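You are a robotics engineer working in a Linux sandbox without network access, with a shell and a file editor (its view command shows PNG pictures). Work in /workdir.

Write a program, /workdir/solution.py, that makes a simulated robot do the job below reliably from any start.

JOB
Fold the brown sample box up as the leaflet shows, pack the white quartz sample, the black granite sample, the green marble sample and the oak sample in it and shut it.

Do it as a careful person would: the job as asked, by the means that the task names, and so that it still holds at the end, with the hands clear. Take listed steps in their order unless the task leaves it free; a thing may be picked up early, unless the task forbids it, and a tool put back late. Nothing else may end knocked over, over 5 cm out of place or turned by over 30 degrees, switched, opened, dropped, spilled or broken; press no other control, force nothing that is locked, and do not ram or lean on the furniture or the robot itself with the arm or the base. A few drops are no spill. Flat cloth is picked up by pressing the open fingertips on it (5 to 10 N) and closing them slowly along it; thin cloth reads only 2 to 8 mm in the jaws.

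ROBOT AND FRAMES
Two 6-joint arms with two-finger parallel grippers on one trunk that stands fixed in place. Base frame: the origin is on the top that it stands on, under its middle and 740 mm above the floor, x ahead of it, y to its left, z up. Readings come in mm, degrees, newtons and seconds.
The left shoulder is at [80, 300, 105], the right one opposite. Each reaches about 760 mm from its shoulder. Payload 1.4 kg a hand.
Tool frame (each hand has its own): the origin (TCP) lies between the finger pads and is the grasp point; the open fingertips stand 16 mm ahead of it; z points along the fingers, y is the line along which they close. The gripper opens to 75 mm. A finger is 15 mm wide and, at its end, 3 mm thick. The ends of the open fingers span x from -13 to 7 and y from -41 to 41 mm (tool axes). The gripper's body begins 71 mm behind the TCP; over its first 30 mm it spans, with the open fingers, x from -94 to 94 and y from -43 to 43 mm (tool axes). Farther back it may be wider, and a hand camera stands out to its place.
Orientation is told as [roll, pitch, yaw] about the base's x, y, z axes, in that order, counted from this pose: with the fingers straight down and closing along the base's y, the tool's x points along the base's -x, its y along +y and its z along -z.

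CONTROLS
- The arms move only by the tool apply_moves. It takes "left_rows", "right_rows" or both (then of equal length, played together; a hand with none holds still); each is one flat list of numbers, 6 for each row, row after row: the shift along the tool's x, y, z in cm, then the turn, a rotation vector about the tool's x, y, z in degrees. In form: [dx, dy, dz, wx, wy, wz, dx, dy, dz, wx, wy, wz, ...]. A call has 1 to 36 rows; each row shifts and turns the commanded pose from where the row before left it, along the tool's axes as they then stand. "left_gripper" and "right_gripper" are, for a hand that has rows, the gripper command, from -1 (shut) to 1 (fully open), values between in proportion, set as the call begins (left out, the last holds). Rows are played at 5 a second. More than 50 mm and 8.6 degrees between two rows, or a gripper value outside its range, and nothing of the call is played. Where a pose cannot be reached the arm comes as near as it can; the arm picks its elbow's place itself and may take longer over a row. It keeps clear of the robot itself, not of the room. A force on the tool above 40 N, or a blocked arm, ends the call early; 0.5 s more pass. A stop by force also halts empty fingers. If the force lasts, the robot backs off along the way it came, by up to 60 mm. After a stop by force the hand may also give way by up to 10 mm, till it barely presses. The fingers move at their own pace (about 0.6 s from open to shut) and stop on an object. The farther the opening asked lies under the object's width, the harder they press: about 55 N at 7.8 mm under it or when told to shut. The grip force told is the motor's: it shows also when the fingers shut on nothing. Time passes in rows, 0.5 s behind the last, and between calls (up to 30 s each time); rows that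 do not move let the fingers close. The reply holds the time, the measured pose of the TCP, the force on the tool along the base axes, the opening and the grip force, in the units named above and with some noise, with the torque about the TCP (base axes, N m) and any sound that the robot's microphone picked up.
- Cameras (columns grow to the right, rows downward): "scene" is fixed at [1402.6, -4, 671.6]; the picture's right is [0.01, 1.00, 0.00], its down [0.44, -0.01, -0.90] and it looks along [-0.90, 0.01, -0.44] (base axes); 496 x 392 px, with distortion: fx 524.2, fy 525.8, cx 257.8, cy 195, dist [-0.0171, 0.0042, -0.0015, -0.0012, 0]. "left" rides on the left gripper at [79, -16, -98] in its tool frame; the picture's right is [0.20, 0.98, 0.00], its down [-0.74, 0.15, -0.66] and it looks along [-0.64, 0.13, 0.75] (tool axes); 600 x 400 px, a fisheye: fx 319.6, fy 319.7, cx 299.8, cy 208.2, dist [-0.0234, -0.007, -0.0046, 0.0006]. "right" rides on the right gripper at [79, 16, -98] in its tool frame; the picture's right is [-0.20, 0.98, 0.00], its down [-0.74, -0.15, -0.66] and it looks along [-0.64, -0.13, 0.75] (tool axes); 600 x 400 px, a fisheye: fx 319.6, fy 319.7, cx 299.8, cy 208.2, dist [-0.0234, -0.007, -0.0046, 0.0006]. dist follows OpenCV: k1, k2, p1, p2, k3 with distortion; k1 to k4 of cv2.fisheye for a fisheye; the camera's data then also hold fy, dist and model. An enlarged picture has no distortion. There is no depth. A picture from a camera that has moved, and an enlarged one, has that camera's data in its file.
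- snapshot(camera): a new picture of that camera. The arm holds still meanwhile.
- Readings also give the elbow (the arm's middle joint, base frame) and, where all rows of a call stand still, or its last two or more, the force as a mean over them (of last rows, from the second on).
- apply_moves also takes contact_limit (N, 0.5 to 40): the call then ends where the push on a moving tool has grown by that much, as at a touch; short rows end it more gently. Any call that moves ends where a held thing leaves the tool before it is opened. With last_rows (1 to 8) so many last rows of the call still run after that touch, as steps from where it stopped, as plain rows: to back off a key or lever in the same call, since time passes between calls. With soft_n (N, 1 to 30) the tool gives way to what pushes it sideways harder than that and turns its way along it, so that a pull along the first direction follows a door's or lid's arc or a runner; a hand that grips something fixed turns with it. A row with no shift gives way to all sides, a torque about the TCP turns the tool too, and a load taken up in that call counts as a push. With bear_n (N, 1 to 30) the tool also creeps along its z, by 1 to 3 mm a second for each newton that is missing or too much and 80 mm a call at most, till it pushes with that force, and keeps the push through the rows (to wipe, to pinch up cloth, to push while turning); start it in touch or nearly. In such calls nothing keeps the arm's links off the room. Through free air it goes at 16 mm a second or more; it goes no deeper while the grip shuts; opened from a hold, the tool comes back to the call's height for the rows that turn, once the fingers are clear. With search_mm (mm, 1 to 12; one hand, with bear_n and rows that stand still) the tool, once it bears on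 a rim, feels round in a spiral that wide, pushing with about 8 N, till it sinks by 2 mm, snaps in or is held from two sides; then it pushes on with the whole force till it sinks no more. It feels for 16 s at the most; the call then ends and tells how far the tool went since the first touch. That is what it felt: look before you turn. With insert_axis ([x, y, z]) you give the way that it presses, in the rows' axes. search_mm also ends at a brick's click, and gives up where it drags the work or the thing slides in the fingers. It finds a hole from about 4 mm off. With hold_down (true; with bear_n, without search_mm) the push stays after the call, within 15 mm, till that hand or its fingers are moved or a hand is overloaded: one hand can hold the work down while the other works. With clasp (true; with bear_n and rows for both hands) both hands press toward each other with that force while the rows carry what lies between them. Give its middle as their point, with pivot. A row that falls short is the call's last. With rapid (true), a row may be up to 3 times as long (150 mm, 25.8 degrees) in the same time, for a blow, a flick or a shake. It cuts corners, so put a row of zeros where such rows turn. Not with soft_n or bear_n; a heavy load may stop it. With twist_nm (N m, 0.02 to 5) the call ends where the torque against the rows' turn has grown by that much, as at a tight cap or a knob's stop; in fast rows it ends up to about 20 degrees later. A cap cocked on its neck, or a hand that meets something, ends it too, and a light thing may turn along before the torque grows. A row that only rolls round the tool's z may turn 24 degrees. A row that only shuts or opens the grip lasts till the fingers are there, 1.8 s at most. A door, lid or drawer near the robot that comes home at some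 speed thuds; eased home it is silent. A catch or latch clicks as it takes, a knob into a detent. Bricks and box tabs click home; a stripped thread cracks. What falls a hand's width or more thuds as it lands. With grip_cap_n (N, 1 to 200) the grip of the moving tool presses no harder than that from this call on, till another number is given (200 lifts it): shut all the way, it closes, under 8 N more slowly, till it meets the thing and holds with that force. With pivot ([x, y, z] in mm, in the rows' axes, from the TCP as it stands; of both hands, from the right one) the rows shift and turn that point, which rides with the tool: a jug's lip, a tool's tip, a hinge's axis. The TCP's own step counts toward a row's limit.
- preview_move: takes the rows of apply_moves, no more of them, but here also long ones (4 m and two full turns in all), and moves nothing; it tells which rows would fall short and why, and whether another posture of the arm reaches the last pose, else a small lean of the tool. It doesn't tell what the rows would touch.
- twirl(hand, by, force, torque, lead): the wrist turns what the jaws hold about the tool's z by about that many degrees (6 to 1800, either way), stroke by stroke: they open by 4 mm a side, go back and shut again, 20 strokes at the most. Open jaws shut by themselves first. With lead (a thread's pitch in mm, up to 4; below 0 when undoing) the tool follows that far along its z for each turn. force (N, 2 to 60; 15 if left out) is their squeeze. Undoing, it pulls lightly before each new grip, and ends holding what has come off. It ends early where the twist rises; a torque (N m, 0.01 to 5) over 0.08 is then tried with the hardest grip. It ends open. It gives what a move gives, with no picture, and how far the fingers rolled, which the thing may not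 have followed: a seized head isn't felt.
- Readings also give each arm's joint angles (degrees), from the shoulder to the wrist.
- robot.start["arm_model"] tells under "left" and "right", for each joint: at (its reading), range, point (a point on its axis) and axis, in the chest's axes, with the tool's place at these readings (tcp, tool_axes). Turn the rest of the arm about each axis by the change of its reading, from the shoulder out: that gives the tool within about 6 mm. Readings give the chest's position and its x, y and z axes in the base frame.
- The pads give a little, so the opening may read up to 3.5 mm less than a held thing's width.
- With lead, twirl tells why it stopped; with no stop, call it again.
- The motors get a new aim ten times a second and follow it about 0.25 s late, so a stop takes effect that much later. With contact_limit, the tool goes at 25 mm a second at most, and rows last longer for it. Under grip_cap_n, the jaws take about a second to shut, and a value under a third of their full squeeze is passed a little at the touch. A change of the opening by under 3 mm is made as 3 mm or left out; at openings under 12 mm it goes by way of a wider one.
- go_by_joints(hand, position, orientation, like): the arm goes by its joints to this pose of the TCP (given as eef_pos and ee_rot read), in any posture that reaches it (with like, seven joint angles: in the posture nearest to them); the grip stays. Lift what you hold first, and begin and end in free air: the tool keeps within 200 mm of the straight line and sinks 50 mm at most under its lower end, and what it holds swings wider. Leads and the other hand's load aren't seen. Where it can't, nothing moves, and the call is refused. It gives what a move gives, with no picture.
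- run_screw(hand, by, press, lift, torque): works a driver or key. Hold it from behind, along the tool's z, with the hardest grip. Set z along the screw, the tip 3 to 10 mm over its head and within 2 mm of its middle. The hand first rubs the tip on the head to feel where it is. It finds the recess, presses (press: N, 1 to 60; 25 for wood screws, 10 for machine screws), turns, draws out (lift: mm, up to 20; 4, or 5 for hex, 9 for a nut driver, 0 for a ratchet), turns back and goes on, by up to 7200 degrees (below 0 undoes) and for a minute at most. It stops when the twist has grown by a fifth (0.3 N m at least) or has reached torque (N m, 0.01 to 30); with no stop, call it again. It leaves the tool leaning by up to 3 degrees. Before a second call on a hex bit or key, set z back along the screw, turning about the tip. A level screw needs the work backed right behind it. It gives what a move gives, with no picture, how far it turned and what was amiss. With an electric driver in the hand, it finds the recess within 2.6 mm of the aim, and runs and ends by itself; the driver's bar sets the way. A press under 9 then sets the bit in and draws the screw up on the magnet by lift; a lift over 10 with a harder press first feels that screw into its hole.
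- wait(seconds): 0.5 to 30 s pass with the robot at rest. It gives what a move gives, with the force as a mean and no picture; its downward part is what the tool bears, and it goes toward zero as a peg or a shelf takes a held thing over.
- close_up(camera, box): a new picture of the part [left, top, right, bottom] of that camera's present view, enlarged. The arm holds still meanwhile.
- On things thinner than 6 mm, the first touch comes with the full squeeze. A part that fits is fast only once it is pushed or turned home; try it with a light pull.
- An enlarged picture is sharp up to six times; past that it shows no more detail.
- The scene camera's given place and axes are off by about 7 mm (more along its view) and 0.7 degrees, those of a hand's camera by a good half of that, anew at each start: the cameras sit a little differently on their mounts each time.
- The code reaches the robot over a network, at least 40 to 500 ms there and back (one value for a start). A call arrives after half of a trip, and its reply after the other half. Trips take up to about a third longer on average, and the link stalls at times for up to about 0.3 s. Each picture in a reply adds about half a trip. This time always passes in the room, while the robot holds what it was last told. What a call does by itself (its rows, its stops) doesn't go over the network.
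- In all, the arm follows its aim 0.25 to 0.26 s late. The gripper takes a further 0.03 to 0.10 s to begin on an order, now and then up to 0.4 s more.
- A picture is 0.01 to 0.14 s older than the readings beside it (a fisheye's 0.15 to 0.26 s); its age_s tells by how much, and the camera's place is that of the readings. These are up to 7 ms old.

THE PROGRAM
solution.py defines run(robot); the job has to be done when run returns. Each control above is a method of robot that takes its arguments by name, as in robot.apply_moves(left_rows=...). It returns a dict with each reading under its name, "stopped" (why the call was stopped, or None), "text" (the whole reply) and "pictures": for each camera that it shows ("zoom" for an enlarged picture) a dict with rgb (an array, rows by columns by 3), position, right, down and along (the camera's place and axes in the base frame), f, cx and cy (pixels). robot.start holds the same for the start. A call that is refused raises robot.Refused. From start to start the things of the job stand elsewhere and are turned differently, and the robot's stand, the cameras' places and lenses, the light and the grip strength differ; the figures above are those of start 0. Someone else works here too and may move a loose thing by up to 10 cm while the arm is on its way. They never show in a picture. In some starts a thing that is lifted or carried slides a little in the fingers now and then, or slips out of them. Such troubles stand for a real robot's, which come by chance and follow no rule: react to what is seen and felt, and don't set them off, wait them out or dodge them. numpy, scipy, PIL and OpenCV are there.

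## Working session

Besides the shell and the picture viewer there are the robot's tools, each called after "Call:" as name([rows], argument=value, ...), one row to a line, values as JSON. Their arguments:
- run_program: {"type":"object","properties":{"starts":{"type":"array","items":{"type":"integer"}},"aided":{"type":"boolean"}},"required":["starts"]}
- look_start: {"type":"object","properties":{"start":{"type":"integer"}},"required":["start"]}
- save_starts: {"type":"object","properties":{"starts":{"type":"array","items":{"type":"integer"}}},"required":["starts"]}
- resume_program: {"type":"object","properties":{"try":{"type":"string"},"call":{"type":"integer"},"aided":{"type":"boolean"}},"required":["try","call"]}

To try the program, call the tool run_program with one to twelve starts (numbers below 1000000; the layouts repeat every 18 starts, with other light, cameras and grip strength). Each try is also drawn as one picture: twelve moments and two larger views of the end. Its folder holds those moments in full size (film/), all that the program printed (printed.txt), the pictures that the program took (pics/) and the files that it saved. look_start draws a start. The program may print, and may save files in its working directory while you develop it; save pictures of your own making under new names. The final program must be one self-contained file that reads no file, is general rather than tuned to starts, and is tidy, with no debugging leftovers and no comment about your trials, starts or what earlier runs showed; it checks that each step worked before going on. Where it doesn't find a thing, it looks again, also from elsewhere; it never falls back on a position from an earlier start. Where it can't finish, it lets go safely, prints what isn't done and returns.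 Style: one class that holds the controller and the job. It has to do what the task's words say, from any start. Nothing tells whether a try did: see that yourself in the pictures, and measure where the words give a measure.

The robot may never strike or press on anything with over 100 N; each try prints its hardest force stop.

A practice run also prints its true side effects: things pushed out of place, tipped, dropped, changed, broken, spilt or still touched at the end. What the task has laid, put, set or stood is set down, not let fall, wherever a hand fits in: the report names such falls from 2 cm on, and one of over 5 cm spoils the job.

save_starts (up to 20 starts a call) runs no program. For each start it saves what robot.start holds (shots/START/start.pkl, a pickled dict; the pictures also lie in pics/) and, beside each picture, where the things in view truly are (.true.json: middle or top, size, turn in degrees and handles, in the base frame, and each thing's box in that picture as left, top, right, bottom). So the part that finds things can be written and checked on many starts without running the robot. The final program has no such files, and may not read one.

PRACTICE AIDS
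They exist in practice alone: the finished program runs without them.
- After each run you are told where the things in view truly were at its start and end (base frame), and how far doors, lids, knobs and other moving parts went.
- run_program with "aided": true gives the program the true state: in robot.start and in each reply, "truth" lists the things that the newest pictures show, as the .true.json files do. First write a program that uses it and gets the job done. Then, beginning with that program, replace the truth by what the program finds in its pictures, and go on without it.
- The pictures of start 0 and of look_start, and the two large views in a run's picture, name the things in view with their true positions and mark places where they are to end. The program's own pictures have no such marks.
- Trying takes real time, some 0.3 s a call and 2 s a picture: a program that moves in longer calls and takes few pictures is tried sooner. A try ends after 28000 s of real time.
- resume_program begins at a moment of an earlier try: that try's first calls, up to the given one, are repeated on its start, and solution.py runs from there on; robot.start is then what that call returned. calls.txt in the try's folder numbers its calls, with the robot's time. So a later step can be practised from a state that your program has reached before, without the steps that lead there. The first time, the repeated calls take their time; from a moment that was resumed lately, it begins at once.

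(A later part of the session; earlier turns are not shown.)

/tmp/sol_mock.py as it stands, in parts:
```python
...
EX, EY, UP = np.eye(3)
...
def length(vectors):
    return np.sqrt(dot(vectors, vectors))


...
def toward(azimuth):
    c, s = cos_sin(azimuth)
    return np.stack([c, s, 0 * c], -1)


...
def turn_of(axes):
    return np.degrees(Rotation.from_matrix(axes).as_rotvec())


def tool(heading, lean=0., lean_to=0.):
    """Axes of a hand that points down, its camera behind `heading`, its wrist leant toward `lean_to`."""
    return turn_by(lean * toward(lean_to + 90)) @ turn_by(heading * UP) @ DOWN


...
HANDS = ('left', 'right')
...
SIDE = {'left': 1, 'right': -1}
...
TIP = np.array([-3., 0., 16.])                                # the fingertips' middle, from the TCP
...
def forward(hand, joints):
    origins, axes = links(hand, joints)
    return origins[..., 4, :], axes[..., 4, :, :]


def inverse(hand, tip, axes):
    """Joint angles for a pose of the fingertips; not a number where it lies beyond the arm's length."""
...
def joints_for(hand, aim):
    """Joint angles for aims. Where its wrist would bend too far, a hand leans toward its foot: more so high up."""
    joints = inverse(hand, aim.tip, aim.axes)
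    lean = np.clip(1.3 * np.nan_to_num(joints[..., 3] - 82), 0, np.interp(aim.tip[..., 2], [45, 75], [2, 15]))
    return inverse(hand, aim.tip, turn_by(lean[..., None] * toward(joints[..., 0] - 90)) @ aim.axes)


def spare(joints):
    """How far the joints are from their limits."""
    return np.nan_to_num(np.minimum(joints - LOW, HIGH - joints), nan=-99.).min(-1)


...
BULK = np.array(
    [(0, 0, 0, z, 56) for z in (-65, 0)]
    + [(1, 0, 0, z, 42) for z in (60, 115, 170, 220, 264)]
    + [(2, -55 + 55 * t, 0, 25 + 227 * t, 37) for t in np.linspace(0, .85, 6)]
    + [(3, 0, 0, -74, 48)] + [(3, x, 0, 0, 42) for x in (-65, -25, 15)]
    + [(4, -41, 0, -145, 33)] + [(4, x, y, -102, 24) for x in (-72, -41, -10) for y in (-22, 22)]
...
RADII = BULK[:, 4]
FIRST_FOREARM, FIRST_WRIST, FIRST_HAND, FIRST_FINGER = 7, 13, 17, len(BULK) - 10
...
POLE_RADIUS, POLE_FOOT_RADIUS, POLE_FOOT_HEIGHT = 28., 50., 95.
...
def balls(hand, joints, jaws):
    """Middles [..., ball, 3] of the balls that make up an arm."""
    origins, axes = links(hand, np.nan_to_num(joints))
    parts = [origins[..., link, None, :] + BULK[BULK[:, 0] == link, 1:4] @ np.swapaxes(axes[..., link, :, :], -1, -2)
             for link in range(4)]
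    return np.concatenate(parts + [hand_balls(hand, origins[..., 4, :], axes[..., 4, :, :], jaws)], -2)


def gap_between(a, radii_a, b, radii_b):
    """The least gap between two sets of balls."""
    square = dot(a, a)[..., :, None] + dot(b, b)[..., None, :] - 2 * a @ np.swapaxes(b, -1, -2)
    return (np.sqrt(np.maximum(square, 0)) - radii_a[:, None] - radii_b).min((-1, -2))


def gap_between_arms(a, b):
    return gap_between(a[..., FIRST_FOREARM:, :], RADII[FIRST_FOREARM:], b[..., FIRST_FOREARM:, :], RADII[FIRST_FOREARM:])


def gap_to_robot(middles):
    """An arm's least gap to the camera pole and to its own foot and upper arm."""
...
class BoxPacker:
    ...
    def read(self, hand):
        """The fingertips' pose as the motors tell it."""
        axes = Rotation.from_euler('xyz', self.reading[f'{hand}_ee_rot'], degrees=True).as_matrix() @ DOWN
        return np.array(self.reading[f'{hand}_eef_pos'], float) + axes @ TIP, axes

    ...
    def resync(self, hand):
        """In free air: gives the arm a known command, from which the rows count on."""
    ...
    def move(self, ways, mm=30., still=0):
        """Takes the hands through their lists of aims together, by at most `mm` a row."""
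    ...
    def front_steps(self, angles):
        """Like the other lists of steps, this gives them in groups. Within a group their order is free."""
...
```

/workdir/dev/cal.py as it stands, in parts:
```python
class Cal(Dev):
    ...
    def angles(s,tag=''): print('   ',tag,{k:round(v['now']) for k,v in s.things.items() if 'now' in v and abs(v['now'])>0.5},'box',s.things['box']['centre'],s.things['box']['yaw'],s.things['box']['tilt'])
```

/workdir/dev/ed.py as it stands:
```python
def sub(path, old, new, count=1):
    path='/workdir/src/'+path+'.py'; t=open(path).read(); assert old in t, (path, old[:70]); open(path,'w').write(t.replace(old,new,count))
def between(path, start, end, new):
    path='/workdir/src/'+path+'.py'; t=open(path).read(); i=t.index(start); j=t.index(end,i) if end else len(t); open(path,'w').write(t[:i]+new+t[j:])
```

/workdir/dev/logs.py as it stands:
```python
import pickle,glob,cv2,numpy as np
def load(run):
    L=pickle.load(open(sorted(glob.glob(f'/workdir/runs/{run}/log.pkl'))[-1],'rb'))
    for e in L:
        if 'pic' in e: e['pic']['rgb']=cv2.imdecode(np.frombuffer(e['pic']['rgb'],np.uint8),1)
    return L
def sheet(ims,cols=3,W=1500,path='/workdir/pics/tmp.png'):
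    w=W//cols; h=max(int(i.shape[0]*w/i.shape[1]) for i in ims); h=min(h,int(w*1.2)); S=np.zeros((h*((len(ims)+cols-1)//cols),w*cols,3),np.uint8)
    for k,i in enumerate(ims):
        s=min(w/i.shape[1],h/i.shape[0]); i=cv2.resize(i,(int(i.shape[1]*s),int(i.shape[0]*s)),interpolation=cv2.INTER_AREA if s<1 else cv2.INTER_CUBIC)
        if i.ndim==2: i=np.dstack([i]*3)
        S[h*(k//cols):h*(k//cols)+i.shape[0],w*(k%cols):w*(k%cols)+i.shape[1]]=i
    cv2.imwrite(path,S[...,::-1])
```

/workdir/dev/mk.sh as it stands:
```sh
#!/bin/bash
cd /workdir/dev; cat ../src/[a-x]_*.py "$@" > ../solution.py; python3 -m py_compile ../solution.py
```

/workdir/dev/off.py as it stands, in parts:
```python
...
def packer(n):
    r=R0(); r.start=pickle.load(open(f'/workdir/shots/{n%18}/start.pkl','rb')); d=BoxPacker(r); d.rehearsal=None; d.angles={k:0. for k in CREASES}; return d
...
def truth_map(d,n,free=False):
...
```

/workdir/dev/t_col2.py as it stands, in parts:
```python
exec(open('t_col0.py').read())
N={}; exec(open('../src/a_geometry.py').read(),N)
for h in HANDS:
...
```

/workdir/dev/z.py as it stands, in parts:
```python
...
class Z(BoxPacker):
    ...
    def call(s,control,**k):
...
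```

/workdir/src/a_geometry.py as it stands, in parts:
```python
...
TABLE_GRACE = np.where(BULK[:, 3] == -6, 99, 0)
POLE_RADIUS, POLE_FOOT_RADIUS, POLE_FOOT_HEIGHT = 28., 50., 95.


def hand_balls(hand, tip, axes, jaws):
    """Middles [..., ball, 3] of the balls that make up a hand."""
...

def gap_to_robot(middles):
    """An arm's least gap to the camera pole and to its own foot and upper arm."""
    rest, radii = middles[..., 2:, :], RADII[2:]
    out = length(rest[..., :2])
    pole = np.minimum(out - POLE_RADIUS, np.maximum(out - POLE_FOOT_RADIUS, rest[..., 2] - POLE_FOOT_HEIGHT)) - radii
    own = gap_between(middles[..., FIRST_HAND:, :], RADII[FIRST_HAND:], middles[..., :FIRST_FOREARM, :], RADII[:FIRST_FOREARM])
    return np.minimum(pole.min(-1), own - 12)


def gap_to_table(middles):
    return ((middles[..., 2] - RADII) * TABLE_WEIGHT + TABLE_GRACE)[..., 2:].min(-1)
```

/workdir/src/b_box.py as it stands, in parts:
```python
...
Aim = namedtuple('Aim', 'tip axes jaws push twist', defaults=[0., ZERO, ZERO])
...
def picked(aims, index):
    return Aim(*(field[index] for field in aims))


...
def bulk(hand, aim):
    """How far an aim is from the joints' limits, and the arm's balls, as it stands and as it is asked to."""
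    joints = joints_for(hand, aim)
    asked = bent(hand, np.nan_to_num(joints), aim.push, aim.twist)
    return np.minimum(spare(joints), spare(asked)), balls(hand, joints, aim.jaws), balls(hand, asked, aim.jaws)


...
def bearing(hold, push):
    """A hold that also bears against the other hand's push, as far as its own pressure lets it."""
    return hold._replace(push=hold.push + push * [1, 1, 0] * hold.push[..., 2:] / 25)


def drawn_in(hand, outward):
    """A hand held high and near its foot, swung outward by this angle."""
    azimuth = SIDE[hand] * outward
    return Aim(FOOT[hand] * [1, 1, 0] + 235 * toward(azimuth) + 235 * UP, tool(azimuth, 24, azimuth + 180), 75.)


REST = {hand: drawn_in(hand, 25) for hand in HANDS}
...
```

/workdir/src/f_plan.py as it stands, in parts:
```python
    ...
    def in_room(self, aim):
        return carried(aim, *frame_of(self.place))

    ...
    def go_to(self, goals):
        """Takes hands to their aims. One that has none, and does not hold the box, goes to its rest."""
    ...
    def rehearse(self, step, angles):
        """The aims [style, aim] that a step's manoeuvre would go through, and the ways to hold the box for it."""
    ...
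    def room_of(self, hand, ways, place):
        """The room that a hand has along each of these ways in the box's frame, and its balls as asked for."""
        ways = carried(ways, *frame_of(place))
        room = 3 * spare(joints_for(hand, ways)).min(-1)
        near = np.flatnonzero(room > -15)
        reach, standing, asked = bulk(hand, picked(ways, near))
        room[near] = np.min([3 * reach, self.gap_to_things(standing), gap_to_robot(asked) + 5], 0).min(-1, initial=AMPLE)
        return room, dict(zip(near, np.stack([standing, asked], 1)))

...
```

View /workdir/pics/tmp.png

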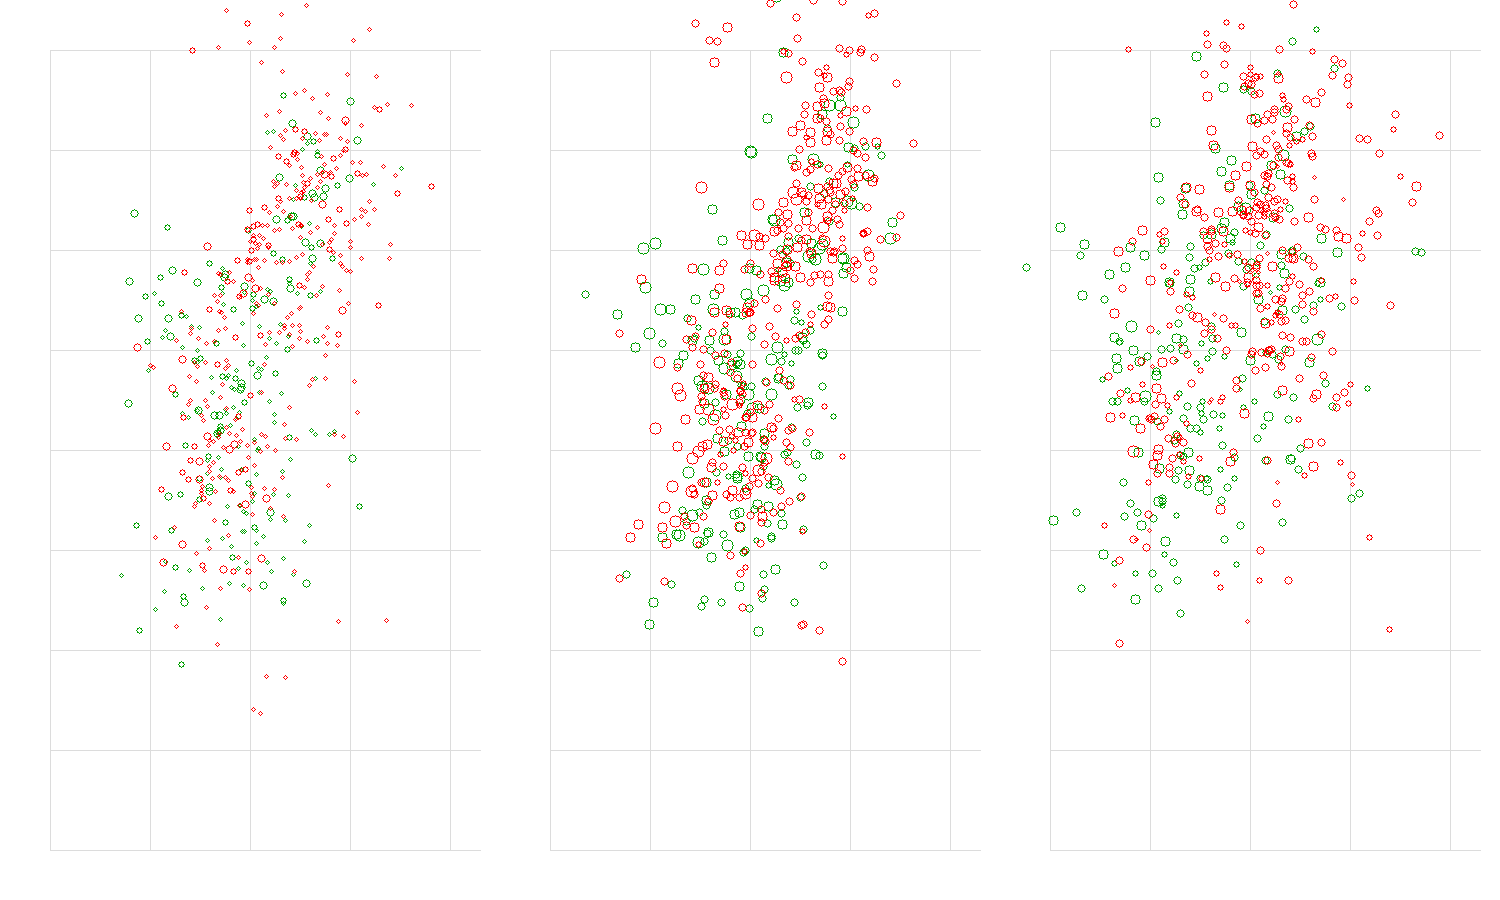

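```bash
cd /workdir; cat > /tmp/b6.py <<'EOF'
import sys; sys.path.insert(0,'/workdir/dev')
from off import *
P,F=pickle.load(open('/tmp/PF.pkl','rb'))
def M(L): return np.array([balls(h,inverse(h,t,a),j)*[1,SIDE[h],1] for h,j,t,a in L])
MP,MF=M(P),M(F)
def armpole(m): return (length(m[:,2:FIRST_HAND,:2])-28-RADII[2:FIRST_HAND]).min(1)
MP=MP[armpole(MP)>-10]; print(len(MP))
def gaps(p,m):
    B=np.array([(p[0],0,p[1],p[2]),(p[3],0,p[4],p[5])]+[(x,s*y,z,r) for s in(1,-1) for x,y,z,r in((p[6],300,p[7],p[8]),(p[9],300,p[10],p[11]),(p[12],300-p[13],p[14],p[15]),(p[12],300+p[13],p[14],p[15]))])
    h=m[:,FIRST_HAND:]; r=RADII[FIRST_HAND:]+p[18:]
    g=(length(h[:,:,None]-B[:,:3])-r[:,None]-B[:,3]).min(1)
    return np.c_[g,gap_between(h,r,m[:,2:7],RADII[2:7]+p[16]),(length(h[...,:2])-p[17]-r).min(1)]
p0=np.r_[0,30,55,0,80,50,60,30,65,60,100,65,60,70,0,50,0,10,np.zeros(19)]
for free in (0,1):
  def res(p): return np.r_[gaps(p,MP).min(1),gaps(p,MF).min(1).clip(max=0),(p-p0)[:18]/15,p[18:]*(.3 if free else 30)]
  best=None; rng=np.random.default_rng(0)
  for k in range(4):
    r=optimize.least_squares(res,p0+rng.normal(0,1,len(p0))*np.r_[np.ones(18)*10,np.zeros(19)]*(k>0),loss='soft_l1',f_scale=4)
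    if best is None or r.cost<best.cost: best=r
  p=best.x; print(round(best.cost),p[:18].round(),p[18:].round()); g=gaps(p,MP); print(np.percentile(g.min(1),[0,2,10,25,50,75,90,98,100]),np.bincount(g.argmin(1)))
  for i in range(g.shape[1]): print(i,np.percentile(g[g.argmin(1)==i,i],[0,10,50,90,100]) if (g.argmin(1)==i).any() else '',end='; ')
  print()
print(BULK[FIRST_HAND:])
EOF
OMP_NUM_THREADS=1 python3 /tmp/b6.py
```

```text
320
3424 [ -7.  37.  62.   1. 121.  13.  60.  87.  70.  60.  99.  66.  73.  80.  43.  33.  -3.  -4.] [ 0.  0.  0. -0. -0. -0. -0. -0. -0. -0. -0. -0. -0.  0.  0. -0.  0.  0.  0.]
[-21.2 -13.7  -6.   -3.2   0.3   3.6   7.5  14.9  34.7] [64 18 92 56 46 13  2  0  8  0 14  7]
0 [-21.2  -5.4   0.6  12.5  34.7]; 1 [-3.6 -3.   0.2  6.9  8. ]; 2 [-16.9  -7.3   0.5   6.8  21.8]; 3 [-15.9  -8.6   0.    5.6  10.6]; 4 [-5.6 -3.2 -0.1  4.2  8.5]; 5 [-5.7 -3.8 -1.2  5.7 13.8]; 6 [-6.2 -5.4 -2.2  0.9  1.7]; 7 ; 8 [-5.7 -5.5  3.1  7.3  8.1]; 9 ; 10 [-5.2 -5.   1.6  4.5  7.7]; 11 [-7.1 -6.4  1.1 15.6 19.4]; 
3024 [ -4.  34.  60.   2. 119.  15.  61.  89.  70.  59.  93.  70.  71.  79.  40.  35.  -2.  -3.] [ 3.  3.  0. -4. -4. -3. -1. -5. -1. -9. -1. -1. -2.  1.  3. -6.  0.  5.  3.]
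[-17.1 -11.8  -6.1  -2.6   0.1   3.3   6.8  13.5  32.9] [63 19 58 94 37 13  1  0  9  0 18  8]
0 [-17.1  -7.3  -0.   10.4  32.9]; 1 [-3.2 -2.6  0.2  4.   7.9]; 2 [-15.7  -7.5  -0.2   6.8  18.6]; 3 [-14.5  -6.2   0.2   5.7  10.5]; 4 [-9.9 -3.2  0.   5.1  9.7]; 5 [-6.4 -5.9 -2.1  4.9 14.4]; 6 [-3.8 -3.8 -3.8 -3.8 -3.8]; 7 ; 8 [-4.1 -3.7  2.   5.4  8.3]; 9 ; 10 [-5.4 -5.1  1.3  3.8  7.6]; 11 [-7.  -6.1  0.5 13.3 23.3]; 
[[   4.  -41.    0. -145.   33.]
 [   4.  -72.  -22. -102.   24.]
 [   4.  -72.   22. -102.   24.]
 [   4.  -41.  -22. -102.   24.]
 [   4.  -41.   22. -102.   24.]
 [   4.  -10.  -22. -102.   24.]
 [   4.  -10.   22. -102.   24.]
 [   4.   40.   -8. -110.   17.]
 [   4.   82.  -16. -116.   19.]
 [   4.    0.   -1.   -6.    6.]
 [   4.    0.    1.   -6.    6.]
 [   4.    0.   -4.  -28.    9.]
 [   4.    0.    4.  -28.    9.]
 [   4.    0.   -7.  -56.   12.]
 [   4.    0.    7.  -56.   12.]
 [   4.  -25.   -4.  -30.    9.]
 [   4.  -25.    4.  -30.    9.]
 [   4.  -52.   -7.  -58.   12.]
 [   4.  -52.    7.  -58.   12.]]
```

```bash
cd /workdir; cat > /tmp/b7.py <<'EOF'
import sys; sys.path.insert(0,'/workdir/dev')
from off import *
P,F=pickle.load(open('/tmp/PF.pkl','rb'))
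def M(L): return np.array([balls(h,inverse(h,t,a),j)*[1,SIDE[h],1] for h,j,t,a in L])
MP,MF=M(P),M(F)
BODY=np.array([(0,0,35,64)]+[(x,s*y,z,r) for s in(1,-1) for x,y,z,r in((60,300,90,78),(72,220,40,40),(72,380,40,40))],float)
def g(m):
    out=length(m[:,2:,:2]); return np.array([(out-POLE_RADIUS-RADII[2:]).min(1),gap_between(m[:,FIRST_WRIST:],RADII[FIRST_WRIST:],BODY[:,:3],BODY[:,3]),gap_between(m[:,FIRST_HAND:],RADII[FIRST_HAND:],m[:,2:7],RADII[2:7]+4)])
G=g(MP); print(np.percentile(G.min(0),[0,10,50,75,90,95,98,100]))
for i in np.argsort(-G.min(0))[:12]:
    h,j,t,a=P[i]; print(h[0],j,(t*[1,SIDE[h],1]).round(),G[:,i].round(),'q',inverse(h,t,a).round(),'cam',MP[i,25].round())
D=pickle.load(open('/workdir/runs/085_start46/arms.pkl','rb'))
H=[];Fr=[]
for jaws,tips,ax,text in D:
    m=re.search(r'\(row (\d+): the arm would meet the other arm; short by ([\d.]+)',text)
    k=int(m[1])-4 if m else 25
    if k<0: print('early'); continue
    b=[balls(h,inverse(h,tips[h][k],ax[h]),j) for h,j in zip(HANDS,jaws)]
    d=length(b[0][FIRST_FOREARM:,None]-b[1][FIRST_FOREARM:])-RADII[FIRST_FOREARM:,None]-RADII[FIRST_FOREARM:]
    (H if m else Fr).append((d.min(),*(np.array(np.unravel_index(d.argmin(),d.shape))+FIRST_FOREARM)))
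H,Fr=np.array(H),np.array(Fr); print(np.percentile(H[:,0],[0,10,50,75,90,95,100]),np.percentile(Fr[:,0],[0,10,50,90,100]))
print(H[np.argsort(-H[:,0])][:15].round().tolist()); print(Fr[np.argsort(Fr[:,0])][:15].round().tolist())
EOF
OMP_NUM_THREADS=1 python3 /tmp/b7.py
```

```text
[-65.1 -29.2  -8.7  -4.6  -1.2   2.2   6.2  14.3]
l 75.0 [202. 198.  40.] [218.  14.  55.] q [ -10.  -26.  143.   64.  -12. -111.] cam [240. 144. 167.]
l 75.0 [113. 137.  40.] [26. 11. 40.] q [-83.  25. 108.  83.  11.  -2.] cam [ 74. 132. 177.]
l 75.0 [101.  99.  20.] [19. 10. 49.] q [-83.  -3. 128.  55.   0.  22.] cam [107. 182. 136.]
l 75.0 [217. 383.  40.] [219.  10.  51.] q [ 75.  -8. 143.  68. -31. -98.] cam [245. 458. 159.]
l 75.0 [ 79. 118.  20.] [18. 10. 27.] q [-85.  -7. 132.  55.   0.   3.] cam [ 59. 199. 136.]
l 75.0 [155.  -8.  40.] [  9.  16. 182.] q [-85.  10. 111.  52.  10.  64.] cam [194.  58. 160.]
l 75.0 [216. 264.  70.] [199.   7.  55.] q [  6. -55. 148.  61.  -4. -73.] cam [163. 183. 175.]
l 75.0 [175. 198.  70.] [173.   6.  52.] q [-33. -50. 144.  68. -20. 100.] cam [218. 310. 147.]
r 0.0 [75. 80. 20.] [  6.   8. 106.] q [ 85.  -3. 127.  56.  12. -57.] cam [153. 145. 121.]
l 75.0 [194. 263.   5.] [177.   6.  61.] q [-12. -34. 151.  55.   9. -67.] cam [143. 173. 103.]
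l 75.0 [100. -92.  40.] [  9.   5. 228.] q [-85.   8. 115.  33. -11.  78.] cam [190. -13. 118.]
l 75.0 [217. 276.  40.] [141.   4.  52.] q [-56.  -4. 141.  72.  26.  87.] cam [262. 247. 172.]
early
[-29.  -21.2 -13.8  -5.6   4.5  26.4  56.1] [-90.  -70.  -46.  -15.4   3.6]
[[56.0, 7.0, 13.0], [44.0, 25.0, 14.0], [44.0, 13.0, 8.0], [42.0, 7.0, 13.0], [16.0, 25.0, 14.0], [8.0, 13.0, 14.0], [5.0, 25.0, 14.0], [5.0, 14.0, 14.0], [4.0, 21.0, 22.0], [-1.0, 14.0, 25.0], [-2.0, 13.0, 14.0], [-4.0, 14.0, 25.0], [-4.0, 14.0, 16.0], [-4.0, 25.0, 14.0], [-4.0, 16.0, 14.0]]
[[-90.0, 13.0, 13.0], [-88.0, 13.0, 13.0], [-83.0, 13.0, 13.0], [-82.0, 13.0, 13.0], [-80.0, 13.0, 13.0], [-79.0, 13.0, 13.0], [-79.0, 13.0, 13.0], [-79.0, 13.0, 13.0], [-78.0, 15.0, 14.0], [-77.0, 13.0, 13.0], [-76.0, 13.0, 13.0], [-76.0, 13.0, 12.0], [-76.0, 13.0, 13.0], [-75.0, 13.0, 11.0], [-75.0, 14.0, 15.0]]
```

```bash
cd /workdir; cat > dev/e47.py <<'EOF'
def rows_for(start,poses):
    tip,axes=start; rows=[]
    for t,a in poses:
        rows+=[*((t-a@TIP-tip+axes@TIP)@axes/10),*turn_of(axes.T@a)]; tip,axes=t,a
    return np.round(rows,4).tolist()
def run(robot):
    d=Z(robot); rng=np.random.default_rng(1); data=[]
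    for h in HANDS: d.resync(h)
    d.move({h:[drawn_in(h,0)] for h in HANDS}); d.go_to({})
    d.move({'left':[REST['left']._replace(jaws=0.)]},still=4)
    done=0
    while done<24:
        a=Aim(np.array([rng.uniform(230,400),rng.uniform(-120,120),75.]),tool(rng.uniform(-180,180),rng.choice([12,26,38]),rng.uniform(0,360)),0.)
        q=joints_for('left',a)
        if spare(q)<8 or gap_to_robot(balls('left',q,0.))<50: continue
        jaws=[0.,40.][done%2]
        try: d.go_to({'left':a,'right':REST['right']._replace(jaws=jaws,tip=REST['right'].tip+done%2*UP)})
        except RuntimeError: continue
        d.call('wait',seconds=.5)
        done+=1; lq=inverse('left',*d.read('left')); L=balls('left',lq,0.); n=0; h='right'
        for _ in range(3000):
            axes=tool(rng.uniform(-180,180),rng.choice([0,0,12,26]),rng.uniform(0,360))
            end=a.tip+rng.normal(0,1,3)*[40,40,10]; way=toward(rng.uniform(-200,20)); tips=end+way*np.arange(30)[::-1,None]*7
            q=inverse(h,tips,np.array([axes]*30))
            if spare(q).min()<3: continue
            b=balls(h,q,jaws); g=gap_between_arms(b,L[None])
            if g[0]<45 or g.min()>-25 or gap_to_robot(b).min()<40: continue
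            q0=inverse(h,*d.sent[h]); qs=np.array([q0+t*(q[0]-q0) for t in np.linspace(0,1,9)])
            if gap_between_arms(balls(h,qs,jaws),L[None]).min()<40: continue
            try: r=robot.preview_move(right_rows=rows_for(d.sent[h],[forward(h,x) for x in qs[2:7:2]]+[(t,axes) for t in tips]))
            except robot.Refused as e: continue
            data.append((jaws,lq,tips,axes,r['text'])); n+=1
            if n>=14: break
    pickle.dump(data,open('arms.pkl','wb'))
EOF
dev/mk.sh z.py e47.py
```

```text
(no output)
```

Call:
run_program(starts=[46])

```text
start 46: the program ran to its end; ended at 227 s after 390 calls; force stops 0; side effects: none; picture: runs/086_start46/film.png
truly, at the start (base frame, mm): brown sample box middle [245.0, -124.0, 2.0], turned 178.0 degrees; white quartz sample middle [502.0, 89.0, 14.0], turned 172.0 degrees; brown sample box inside top [245.0, -126.0, 3.0], turned 178.0 degrees; black granite sample middle [429.0, 191.0, 14.0], turned 172.0 degrees; green marble sample middle [422.0, 95.0, 14.0], turned 180.0 degrees; oak sample middle [509.0, 185.0, 14.0], turned 173.0 degrees; brown sample box left lid wing middle [327.0, -327.0, 2.0], turned to 0.0 degrees (shut 90.0, open 0.0); brown sample box left back ear middle [341.0, -228.0, 2.0], turned to 0.0 degrees (shut 90.0, open 0.0); brown sample box lid middle [237.0, -320.0, 2.0], turned to 0.0 degrees (shut 90.0, open 0.0); blue sample tray middle [465.0, 140.0, 6.0], turned 176.0 degrees; brown sample box back wall middle [241.0, -225.0, 2.0], turned to -0.0 degrees (shut 90.0, open 0.0); brown sample box left side middle [345.0, -128.0, 2.0], turned to -0.0 degrees (shut 90.0, open 0.0); brown sample box lid flap middle [233.0, -411.0, 2.0],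 turned to 0.0 degrees (shut 90.0, open 0.0); red t-shirt middle [184.0, 425.0, 34.0], its own corners (two of the hem, then the upper outer ends) [[221.0, 431.0, 1.0], [173.0, 397.0, 1.0], [140.0, 336.0, 1.0], [189.0, 491.0, 1.0]], the middle of its top edge [157.0, 403.0, 60.0], 17% lying open; brown sample box right lid wing middle [146.0, -320.0, 2.0], turned to 0.0 degrees (shut 90.0, open 0.0); brown sample box right back ear middle [140.0, -220.0, 2.0], turned to 0.0 degrees (shut 90.0, open 0.0)
truly, at the end (base frame, mm): brown sample box middle [245.0, -124.0, 2.0], turned 178.0 degrees; white quartz sample middle [502.0, 89.0, 14.0], turned 172.0 degrees; brown sample box inside top [245.0, -126.0, 3.0], turned 178.0 degrees; black granite sample middle [429.0, 191.0, 14.0], turned 172.0 degrees; green marble sample middle [422.0, 95.0, 14.0], turned 180.0 degrees; oak sample middle [509.0, 185.0, 14.0], turned 173.0 degrees; blue sample tray middle [465.0, 140.0, 6.0], turned 176.0 degrees; brown sample box inner wall middle [251.0, 31.0, 2.0], turned to 0.0 degrees (shut 90.0, open 0.0); brown sample box left front ear middle [349.0, -26.0, 2.0], turned to -0.0 degrees (shut 90.0, open 0.0); brown sample box wall top middle [250.0, 4.0, 2.0], turned to -0.0 degrees (shut 90.0, open 0.0); brown sample box front wall middle [249.0, -24.0, 2.0], turned to -0.0 degrees (shut 90.0, open 0.0); brown sample box lid flap middle [233.0, -411.0, 2.0], turned to 0.0 degrees (shut 90.0, open 0.0); brown sample box left side middle [345.0, -128.0, 2.0], turned to -0.0 degrees (shut 90.0, open 0.0); brown sample box lid middle [237.0, -320.0, 2.0], turned to 0.0 degrees (shut 90.0, open 0.0); brown sample box right front ear middle [148.0, -18.0, 2.0], turned to -0.0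 degrees (shut 90.0, open 0.0); brown sample box left lid wing middle [327.0, -327.0, 2.0], turned to 0.0 degrees (shut 90.0, open 0.0)
truly, parts that move: brown sample box left lid wing turns from 90 (shut) to 0 (open) degrees: 0 at the start, 0 to 0 on the way, 0 at the end; brown sample box left back ear turns from 90 (shut) to 0 (open) degrees: 0 at the start, 0 to 0 on the way, 0 at the end; brown sample box lid turns from 90 (shut) to 0 (open) degrees: 0 at the start, 0 to 0 on the way, 0 at the end; brown sample box back wall turns from 90 (shut) to 0 (open) degrees: -0 at the start, -0 to -0 on the way, -0 at the end; brown sample box left side turns from 90 (shut) to 0 (open) degrees: -0 at the start, -0 to -0 on the way, -0 at the end; brown sample box lid flap turns from 90 (shut) to 0 (open) degrees: 0 at the start, 0 to 0 on the way, 0 at the end; brown sample box right lid wing turns from 90 (shut) to 0 (open) degrees: 0 at the start, 0 to 0 on the way, 0 at the end; brown sample box right back ear turns from 90 (shut) to 0 (open) degrees: 0 at the start, 0 to 0 on the way, 0 at the end
```

```bash
cd /workdir; cat > /tmp/b8.py <<'EOF'
import sys; sys.path.insert(0,'/workdir/dev')
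from off import *
D=pickle.load(open('/workdir/runs/086_start46/arms.pkl','rb'))
H=[];Fr=[];HB=[];FB=[]
for jaws,lq,tips,ax,text in D:
    m=re.search(r'\(row (\d+): the arm would meet the other arm; short by ([\d.]+)',text)
    if not m and 'every' not in text: print(text[:100]); continue
    k=int(m[1])-4 if m else 29
    if k<1: print('early'); continue
    t=tips[k]+(tips[k-1]-tips[k])/7*float(m[2]) if m else tips[k]
    b=[balls('left',lq,0.),balls('right',inverse('right',t,ax),jaws)]
    d=length(b[0][FIRST_FOREARM:,None]-b[1][FIRST_FOREARM:])-RADII[FIRST_FOREARM:,None]-RADII[FIRST_FOREARM:]
    (H if m else Fr).append((d.min(),*(np.array(np.unravel_index(d.argmin(),d.shape))+FIRST_FOREARM))); (HB if m else FB).append(b)
H,Fr=np.array(H),np.array(Fr); print(len(H),len(Fr),np.percentile(H[:,0],[0,2,10,25,50,75,90,98,100]))
print(H[np.argsort(-H[:,0])][:25].round().astype(int).tolist()); print(H[np.argsort(H[:,0])][:15].round().astype(int).tolist()); print(Fr.round().astype(int).tolist())
HB=np.array(HB)[:,:,FIRST_FOREARM:]
d=length(HB[:,0,:,None]-HB[:,1,None])
def res(p): r=RADII[FIRST_FOREARM:]+p; return np.r_[(d-r[:,None]-r).min((1,2)),p/3]
r=optimize.least_squares(res,np.zeros(d.shape[1]),loss='soft_l1',f_scale=4); print(r.x.round()); print(np.percentile(res(r.x)[:len(d)],[0,2,10,25,50,75,90,98,100]))
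EOF
OMP_NUM_THREADS=1 python3 /tmp/b8.py
```

```text
317 19 [-44.4 -35.1 -27.9 -22.3 -16.5  -9.5  -3.9   2.8   6.5]
[[7, 25, 14], [6, 25, 14], [6, 16, 14], [5, 14, 16], [5, 14, 16], [4, 25, 14], [3, 25, 14], [2, 25, 17], [2, 15, 14], [1, 25, 17], [1, 14, 13], [1, 25, 15], [1, 25, 14], [1, 14, 13], [1, 14, 16], [0, 14, 25], [0, 14, 25], [-1, 14, 14], [-1, 19, 30], [-1, 34, 20], [-1, 14, 25], [-2, 13, 14], [-2, 19, 14], [-2, 25, 14], [-2, 19, 14]]
[[-44, 23, 18], [-43, 19, 22], [-39, 19, 22], [-39, 21, 22], [-36, 20, 25], [-35, 22, 18], [-35, 23, 20], [-35, 19, 18], [-34, 23, 22], [-34, 20, 25], [-33, 18, 19], [-33, 23, 24], [-33, 19, 24], [-33, 21, 18], [-32, 24, 19]]
[[-31, 23, 24], [-14, 22, 25], [-25, 25, 17], [-30, 18, 25], [-26, 25, 19], [-28, 25, 21], [-32, 18, 18], [-33, 19, 18], [-27, 18, 25], [-26, 18, 18], [-7, 23, 25], [-25, 16, 14], [-25, 19, 24], [-31, 20, 25], [-31, 21, 25], [-28, 23, 25], [-18, 19, 24], [-28, 25, 19], [-27, 25, 23]]
[  0.   0.   0. -11.  -9.  -3.   6.  -6.  -8. -11. -13. -14. -20. -32. -27. -22. -18. -10.  -3.  -2.  -1.  -6.  -2.  -8.  -8.  -3.  -6.  -5.  -0.]
[-20.  -11.5  -7.2  -3.8  -0.1   3.7   7.9  16.2  25. ]
```

```bash
cd /workdir; cat > /tmp/e.py <<'EOF'
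import sys; sys.path.insert(0,'/workdir/dev')
from ed import *
between('a_geometry','def gap_to_robot(middles):','def gap_to_table','''def gap_to_robot(middles, pole=POLE_RADIUS):
    """An arm's least gap to the camera pole, to the zones that the robot keeps its hands out of, and to its own upper arm."""
    return np.min([(length(middles[..., 2:, :2]) - pole - RADII[2:]).min(-1),
                   gap_between(middles[..., FIRST_WRIST:, :], RADII[FIRST_WRIST:], KEEP_OFF[:, :3], KEEP_OFF[:, 3]),
                   gap_between(middles[..., FIRST_HAND:, :], RADII[FIRST_HAND:] + 4, middles[..., 2:FIRST_FOREARM, :], RADII[2:FIRST_FOREARM])], 0)


''')
sub('a_geometry','POLE_RADIUS, POLE_FOOT_RADIUS, POLE_FOOT_HEIGHT = 28., 50., 95.\n','''POLE_RADIUS, POLE_FOOT_RADIUS, POLE_FOOT_HEIGHT = 28., 50., 95.
KEEP_OFF = np.array([(0, 0, 35, 65)] + [(x, side * y, z, radius) for side in (1, -1)
                                        for x, y, z, radius in ((60, 300, 90, 78), (72, 220, 40, 40), (72, 380, 40, 40))], float)
''')
sub('f_plan','gap_to_robot(asked) + 5]','gap_to_robot(asked, 10)]')
EOF
python3 /tmp/e.py; cat dev/ed.py; grep -n -B14 -A2 "other arm" runs/083*/log.txt | cut -c1-190 | head -60
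```

```text
def sub(path, old, new, count=1):
    path='/workdir/src/'+path+'.py'; t=open(path).read(); assert old in t, (path, old[:70]); open(path,'w').write(t.replace(old,new,count))
def between(path, start, end, new):
    path='/workdir/src/'+path+'.py'; t=open(path).read(); i=t.index(start); j=t.index(end,i) if end else len(t); open(path,'w').write(t[:i]+new+t[j:])
runs/083_start43/log.txt-51-[80 194s]    -86,16,24 e-1,1,2 F0,0,-1 op32  | | box 2,-0,-0
runs/083_start43/log.txt-52-[81 195s]    -76,16,23 e0,1,1 F-0,-0,-1 op2  | LS=90 | box 1,-1,-0
runs/083_start43/log.txt-53-[82 198s]    -73,14,23 e1,1,1 F-0,-0,-1 op2  | | box 4,-2,-0
runs/083_start43/log.txt-54-[83 199s]    -80,14,23 e2,1,1 F-0,0,-1 op32  | LS=79 | box 4,-2,-0
runs/083_start43/log.txt-55-[84 200s]    -81,15,71 e1,1,-1 F-0,-0,1 op32  | | box 4,-2,-0
runs/083_start43/log.txt-56-[87 204s] track at 239,-79,140 err 2,-2,0 s0.55/259 l0.51/284
runs/083_start43/log.txt-57-[87 204s] measure True 2 s0.55/259 l0.51/284
runs/083_start43/log.txt-58-[87 204s] inspect at 239,-79,140 err 2,-2,0 s0.55/259 l0.51/284
runs/083_start43/log.txt-59-[87 204s] DO fold the right side up  left (1,) room 14 hold -25,0,2 z31,31,-90 up0,44
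runs/083_start43/log.txt-60-[90 213s] track at 239,-79,140 err 2,-2,0 s0.54/258 r0.42/220
runs/083_start43/log.txt-61-[93 224s] track at 239,-79,140 err 2,-2,0 l0.42/171
runs/083_start43/log.txt-62-[94 226s]    112,-0,67 e1,-0,1 F-0,-0,-0 op40 H0,0,-15 | | box 3,-0,-0
runs/083_start43/log.txt-63-[95 227s]    112,1,3 e0,1,6 F-1,-0,-4 op40 H0,0,-15 | | box 3,-0,-0
runs/083_start43/log.txt-64-[96 229s]    98,0,3 e-2,0,-1 F-15,0,-5 op41 H9,0,-15 | | box 3,-0,-0
runs/083_start43/log.txt:65:[97 231s] ['left hand out of reach, approached as far as the arm can: row 3 (row 3: the arm would meet the other arm; short by 7.0 mm and 1.0 degrees)']
runs/083_start43/log.txt-66-Trying to fold the right side up: a move fell short.
runs/083_start43/log.txt:67:[99 233s] ['left hand out of reach, approached as far as the arm can: row 1 (row 1: the arm would meet the other arm; short by 12.0 mm and 0.0 degrees)']
runs/083_start43/log.txt-68-[106 244s] track at 235,-58,141 err 1,-4,0 s0.47/248 l0.55/313
runs/083_start43/log.txt-69-[106 244s] measure True 2 s0.51/247 l0.56/313 RS 0
--
runs/083_start43/log.txt-76-[111 258s]    -85,14,23 e-0,-1,1 F0,0,-1 op32  | | box 3,-1,-0
runs/083_start43/log.txt-77-[112 259s]    -77,15,23 e-0,-0,1 F-0,0,-1 op2  | LS=90 | box 1,-3,-0
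runs/083_start43/log.txt-78-[113 262s]    -88,27,23 e2,-2,1 F-0,0,-1 op2  | | box -9,8,-1
runs/083_start43/log.txt-79-[114 263s]    -96,29,22 e2,-0,0 F-0,0,-0 op32  | LS=79 | box -9,8,-1
runs/083_start43/log.txt-80-[115 264s]    -97,30,69 e2,0,-3 F-0,-0,2 op32  | | box -9,8,-1
runs/083_start43/log.txt-81-[118 269s] track at 239,-73,140 err 2,-3,-0 s0.55/257 l0.51/288
runs/083_start43/log.txt-82-[118 269s] measure True 2 s0.55/256 l0.51/288
runs/083_start43/log.txt-83-[118 269s] inspect at 239,-73,140 err 2,-3,-0 s0.55/256 l0.51/288
runs/083_start43/log.txt-84-[118 269s] DO fold the right side up  left (1,) room 11 hold -25,0,2 z31,31,-90 up0,44
runs/083_start43/log.txt-85-[121 277s] track at 239,-73,140 err 2,-3,-0 s0.54/259 r0.43/240
runs/083_start43/log.txt-86-[124 288s] track at 239,-73,140 err 2,-3,-0 l0.42/169
runs/083_start43/log.txt-87-[125 289s]    112,1,68 e0,1,2 F-0,-0,-1 op40 H1,1,-15 | | box 3,-1,0
runs/083_start43/log.txt-88-[126 291s]    112,1,2 e0,1,6 F-1,-0,-4 op40 H1,1,-15 | | box 3,-1,0
runs/083_start43/log.txt-89-[127 293s]    98,2,3 e-2,2,-1 F-15,-0,-5 op41 H9,0,-15 | | box 3,-1,0
runs/083_start43/log.txt:90:[128 294s] ['left hand out of reach, approached as far as the arm can: row 3 (row 3: the arm would meet the other arm; short by 7.0 mm and 1.0 degrees)']
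runs/083_start43/log.txt-91-Trying to fold the right side up: a move fell short.
runs/083_start43/log.txt:92:[130 297s] ['left hand out of reach, approached as far as the arm can: row 1 (row 1: the arm would meet the other arm; short by 9.0 mm and 0.0 degrees)']
runs/083_start43/log.txt-93-[137 308s] track at 235,-58,141 err 2,-3,-0 s0.53/249 l0.56/303
runs/083_start43/log.txt-94-[137 308s] measure True 2 s0.54/248 l0.56/303 RS 0
runs/083_start43/log.txt-95-[137 308s] inspect at 235,-58,141 err 2,-3,-0 s0.54/248 l0.56/303 RS 0/0
runs/083_start43/log.txt-96-[137 308s] STEP fold the right side up 1 cpu 68
runs/083_start43/log.txt-97-[137 308s] goal 240,-80,140 15 2s
runs/083_start43/log.txt-98-[137 308s] DO fold the right side up  left (1,) room 3 hold -25,0,2 z31,31,-90 up0,44
runs/083_start43/log.txt-99-[140 318s] track at 235,-58,141 err 2,-3,-0 s0.52/251 r0.44/241
runs/083_start43/log.txt-100-[143 329s] track at 235,-58,141 err 2,-3,-0 l0.43/168
runs/083_start43/log.txt-101-[144 331s]    111,0,68 e-0,0,1 F-0,-0,-1 op40 H1,1,-15 | | box 3,-1,0
runs/083_start43/log.txt-102-[145 333s]    112,2,2 e0,2,6 F-1,-0,-4 op40 H1,1,-15 | | box 3,-1,0
runs/083_start43/log.txt-103-[146 335s]    99,1,3 e-2,1,-1 F-15,0,-5 op41 H9,1,-15 | | box 3,-1,0
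runs/083_start43/log.txt:104:[147 336s] ['left hand out of reach, approached as far as the arm can: row 3 (row 3: the arm would meet the other arm; short by 7.0 mm and 1.0 degrees)']
runs/083_start43/log.txt-105-Trying to fold the right side up: a move fell short.
runs/083_start43/log.txt:106:[149 339s] ['left hand out of reach, approached as far as the arm can: row 1 (row 1: the arm would meet the other arm; short by 12.0 mm and 0.0 degrees)']
runs/083_start43/log.txt-107-[156 350s] track at 231,-42,142 err 2,-3,-1 s0.51/242 l0.55/304
runs/083_start43/log.txt-108-[156 350s] measure True 2 s0.53/242 l0.55/303 RS 0
```

```bash
cd /workdir; cat > /tmp/b9.py <<'EOF'
import sys; sys.path.insert(0,'/workdir/dev')
from off import *
d=packer(7); truth_map(d,7); d.place=np.array([239,-79,140.]); d.angles['left side']=79
step=[s for s in next(d.front_steps(d.angles)) if 'right' in s.words][0]; plan=d.rehearse(step,d.angles)
aims=picked(plan.aims['left'],0); H=plan.holds
i=np.argmin(length(H.axes[:,-1,:,2]-[.31,.31,-.9])+length(H.axes[:,-1,2,:2]-[0,.44])); hold=picked(H,(i,-1))
for k in range(len(aims.tip)):
    a=picked(aims,k); _,ws,wa=bulk('left',d.in_room(a)); _,hs,ha=bulk('right',d.in_room(bearing(hold,a.push)))
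    print(k,a.tip,a.push,[round(float(gap_between_arms(x,y))) for x in(ws,wa) for y in(hs,ha)],(wa-ws)[FIRST_FINGER].round(),(ha-hs)[FIRST_FINGER].round())
EOF
OMP_NUM_THREADS=1 python3 /tmp/b9.py
```

```text
0 [111.6   0.   66.6] [0. 0. 0.] [71, 68, 71, 68] [0. 0. 0.] [ 24.  15. -35.]
1 [111.6   0.   21.6] [0. 0. 0.] [73, 83, 73, 83] [0. 0. 0.] [ 24.  15. -35.]
2 [111.6   0.    9.6] [0. 0. 0.] [71, 83, 71, 83] [0. 0. 0.] [ 24.  15. -35.]
3 [111.6   0.    3.6] [0. 0. 0.] [71, 84, 71, 84] [0. 0. 0.] [ 24.  15. -35.]
4 [111.6   0.   -3.4] [0. 0. 0.] [71, 85, 71, 85] [0. 0. 0.] [ 24.  15. -35.]
5 [111.6   0.    1.6] [ 0.  0. -3.] [71, 84, 72, 86] [-2.  2. -5.] [ 24.  15. -35.]
6 [102.6   0.    1.6] [-7. -0. -4.] [64, 71, 49, 50] [ 26. -37.   2.] [  8.  26. -33.]
7 [100.6   0.    1.6] [-15.  -0.  -6.] [63, 61, 21, 16] [ 58. -78.  19.] [-10.  38. -29.]
8 [99.   0.  12.9] [-15.6  -0.   -0.2] [56, 52, 13, 21] [ 67. -83.  25.] [-11.  39. -29.]
9 [95.4  0.  20.5] [-15.6  -0.   -2.9] [41, 32, 4, 16] [ 69. -84.  12.] [-11.  39. -29.]
10 [100.5   0.   13. ] [-3.  0.  0.] [58, 65, 53, 61] [ 12. -17.   2.] [ 17.  20. -34.]
11 [111.6   0.   14.6] [0. 0. 0.] [72, 83, 72, 83] [0. 0. 0.] [ 24.  15. -35.]
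12 [111.8   0.    0.5] [0. 0. 0.] [79, 88, 79, 88] [0. 0. 0.] [ 24.  15. -35.]
13 [111.8   0.    3.5] [ 0.  0. -2.] [79, 88, 80, 89] [-2.  2. -3.] [ 24.  15. -35.]
14 [102.8   0.    3.5] [-6. -0. -2.] [72, 75, 57, 61] [ 21. -31.   7.] [ 10.  25. -33.]
15 [100.8   0.    3.5] [-11.  -0.  -2.] [70, 70, 38, 40] [ 40. -56.  20.] [ -1.  32. -31.]
16 [97.1  0.  21.1] [-12.2   0.    0.2] [63, 61, 28, 30] [ 49. -64.  24.] [ -4.  34. -31.]
17 [88.7  0.  31.8] [-9.4 -0.  -1.9] [54, 53, 27, 31] [ 38. -50.   9.] [  3.  30. -32.]
18 [79.8  0.  36.8] [-7.1 -0.  -1.7] [41, 35, 25, 29] [ 30. -38.   3.] [  8.  26. -33.]
19 [81.5  0.  37. ] [-5.  0.  0.] [43, 38, 39, 34] [ 21. -27.   5.] [ 12.  23. -34.]
20 [58.5  0.  36.6] [-4. -0. -1.] [36, 32, 29, 29] [ 16. -21.   3.] [ 15.  21. -34.]
21 [39.6  0.  31.1] [-4.5 -0.  -2. ] [30, 32, 19, 29] [ 17. -22.   3.] [ 13.  22. -34.]
22 [42.6  0.  41.1] [0. 0. 0.] [32, 33, 32, 33] [0. 0. 0.] [ 24.  15. -35.]
23 [88.5  0.  60.6] [0. 0. 0.] [57, 52, 57, 52] [0. 0. 0.] [ 24.  15. -35.]
24 [98.5  0.  80. ] [0. 0. 0.] [43, 40, 43, 40] [0. 0. 0.] [ 24.  15. -35.]
```

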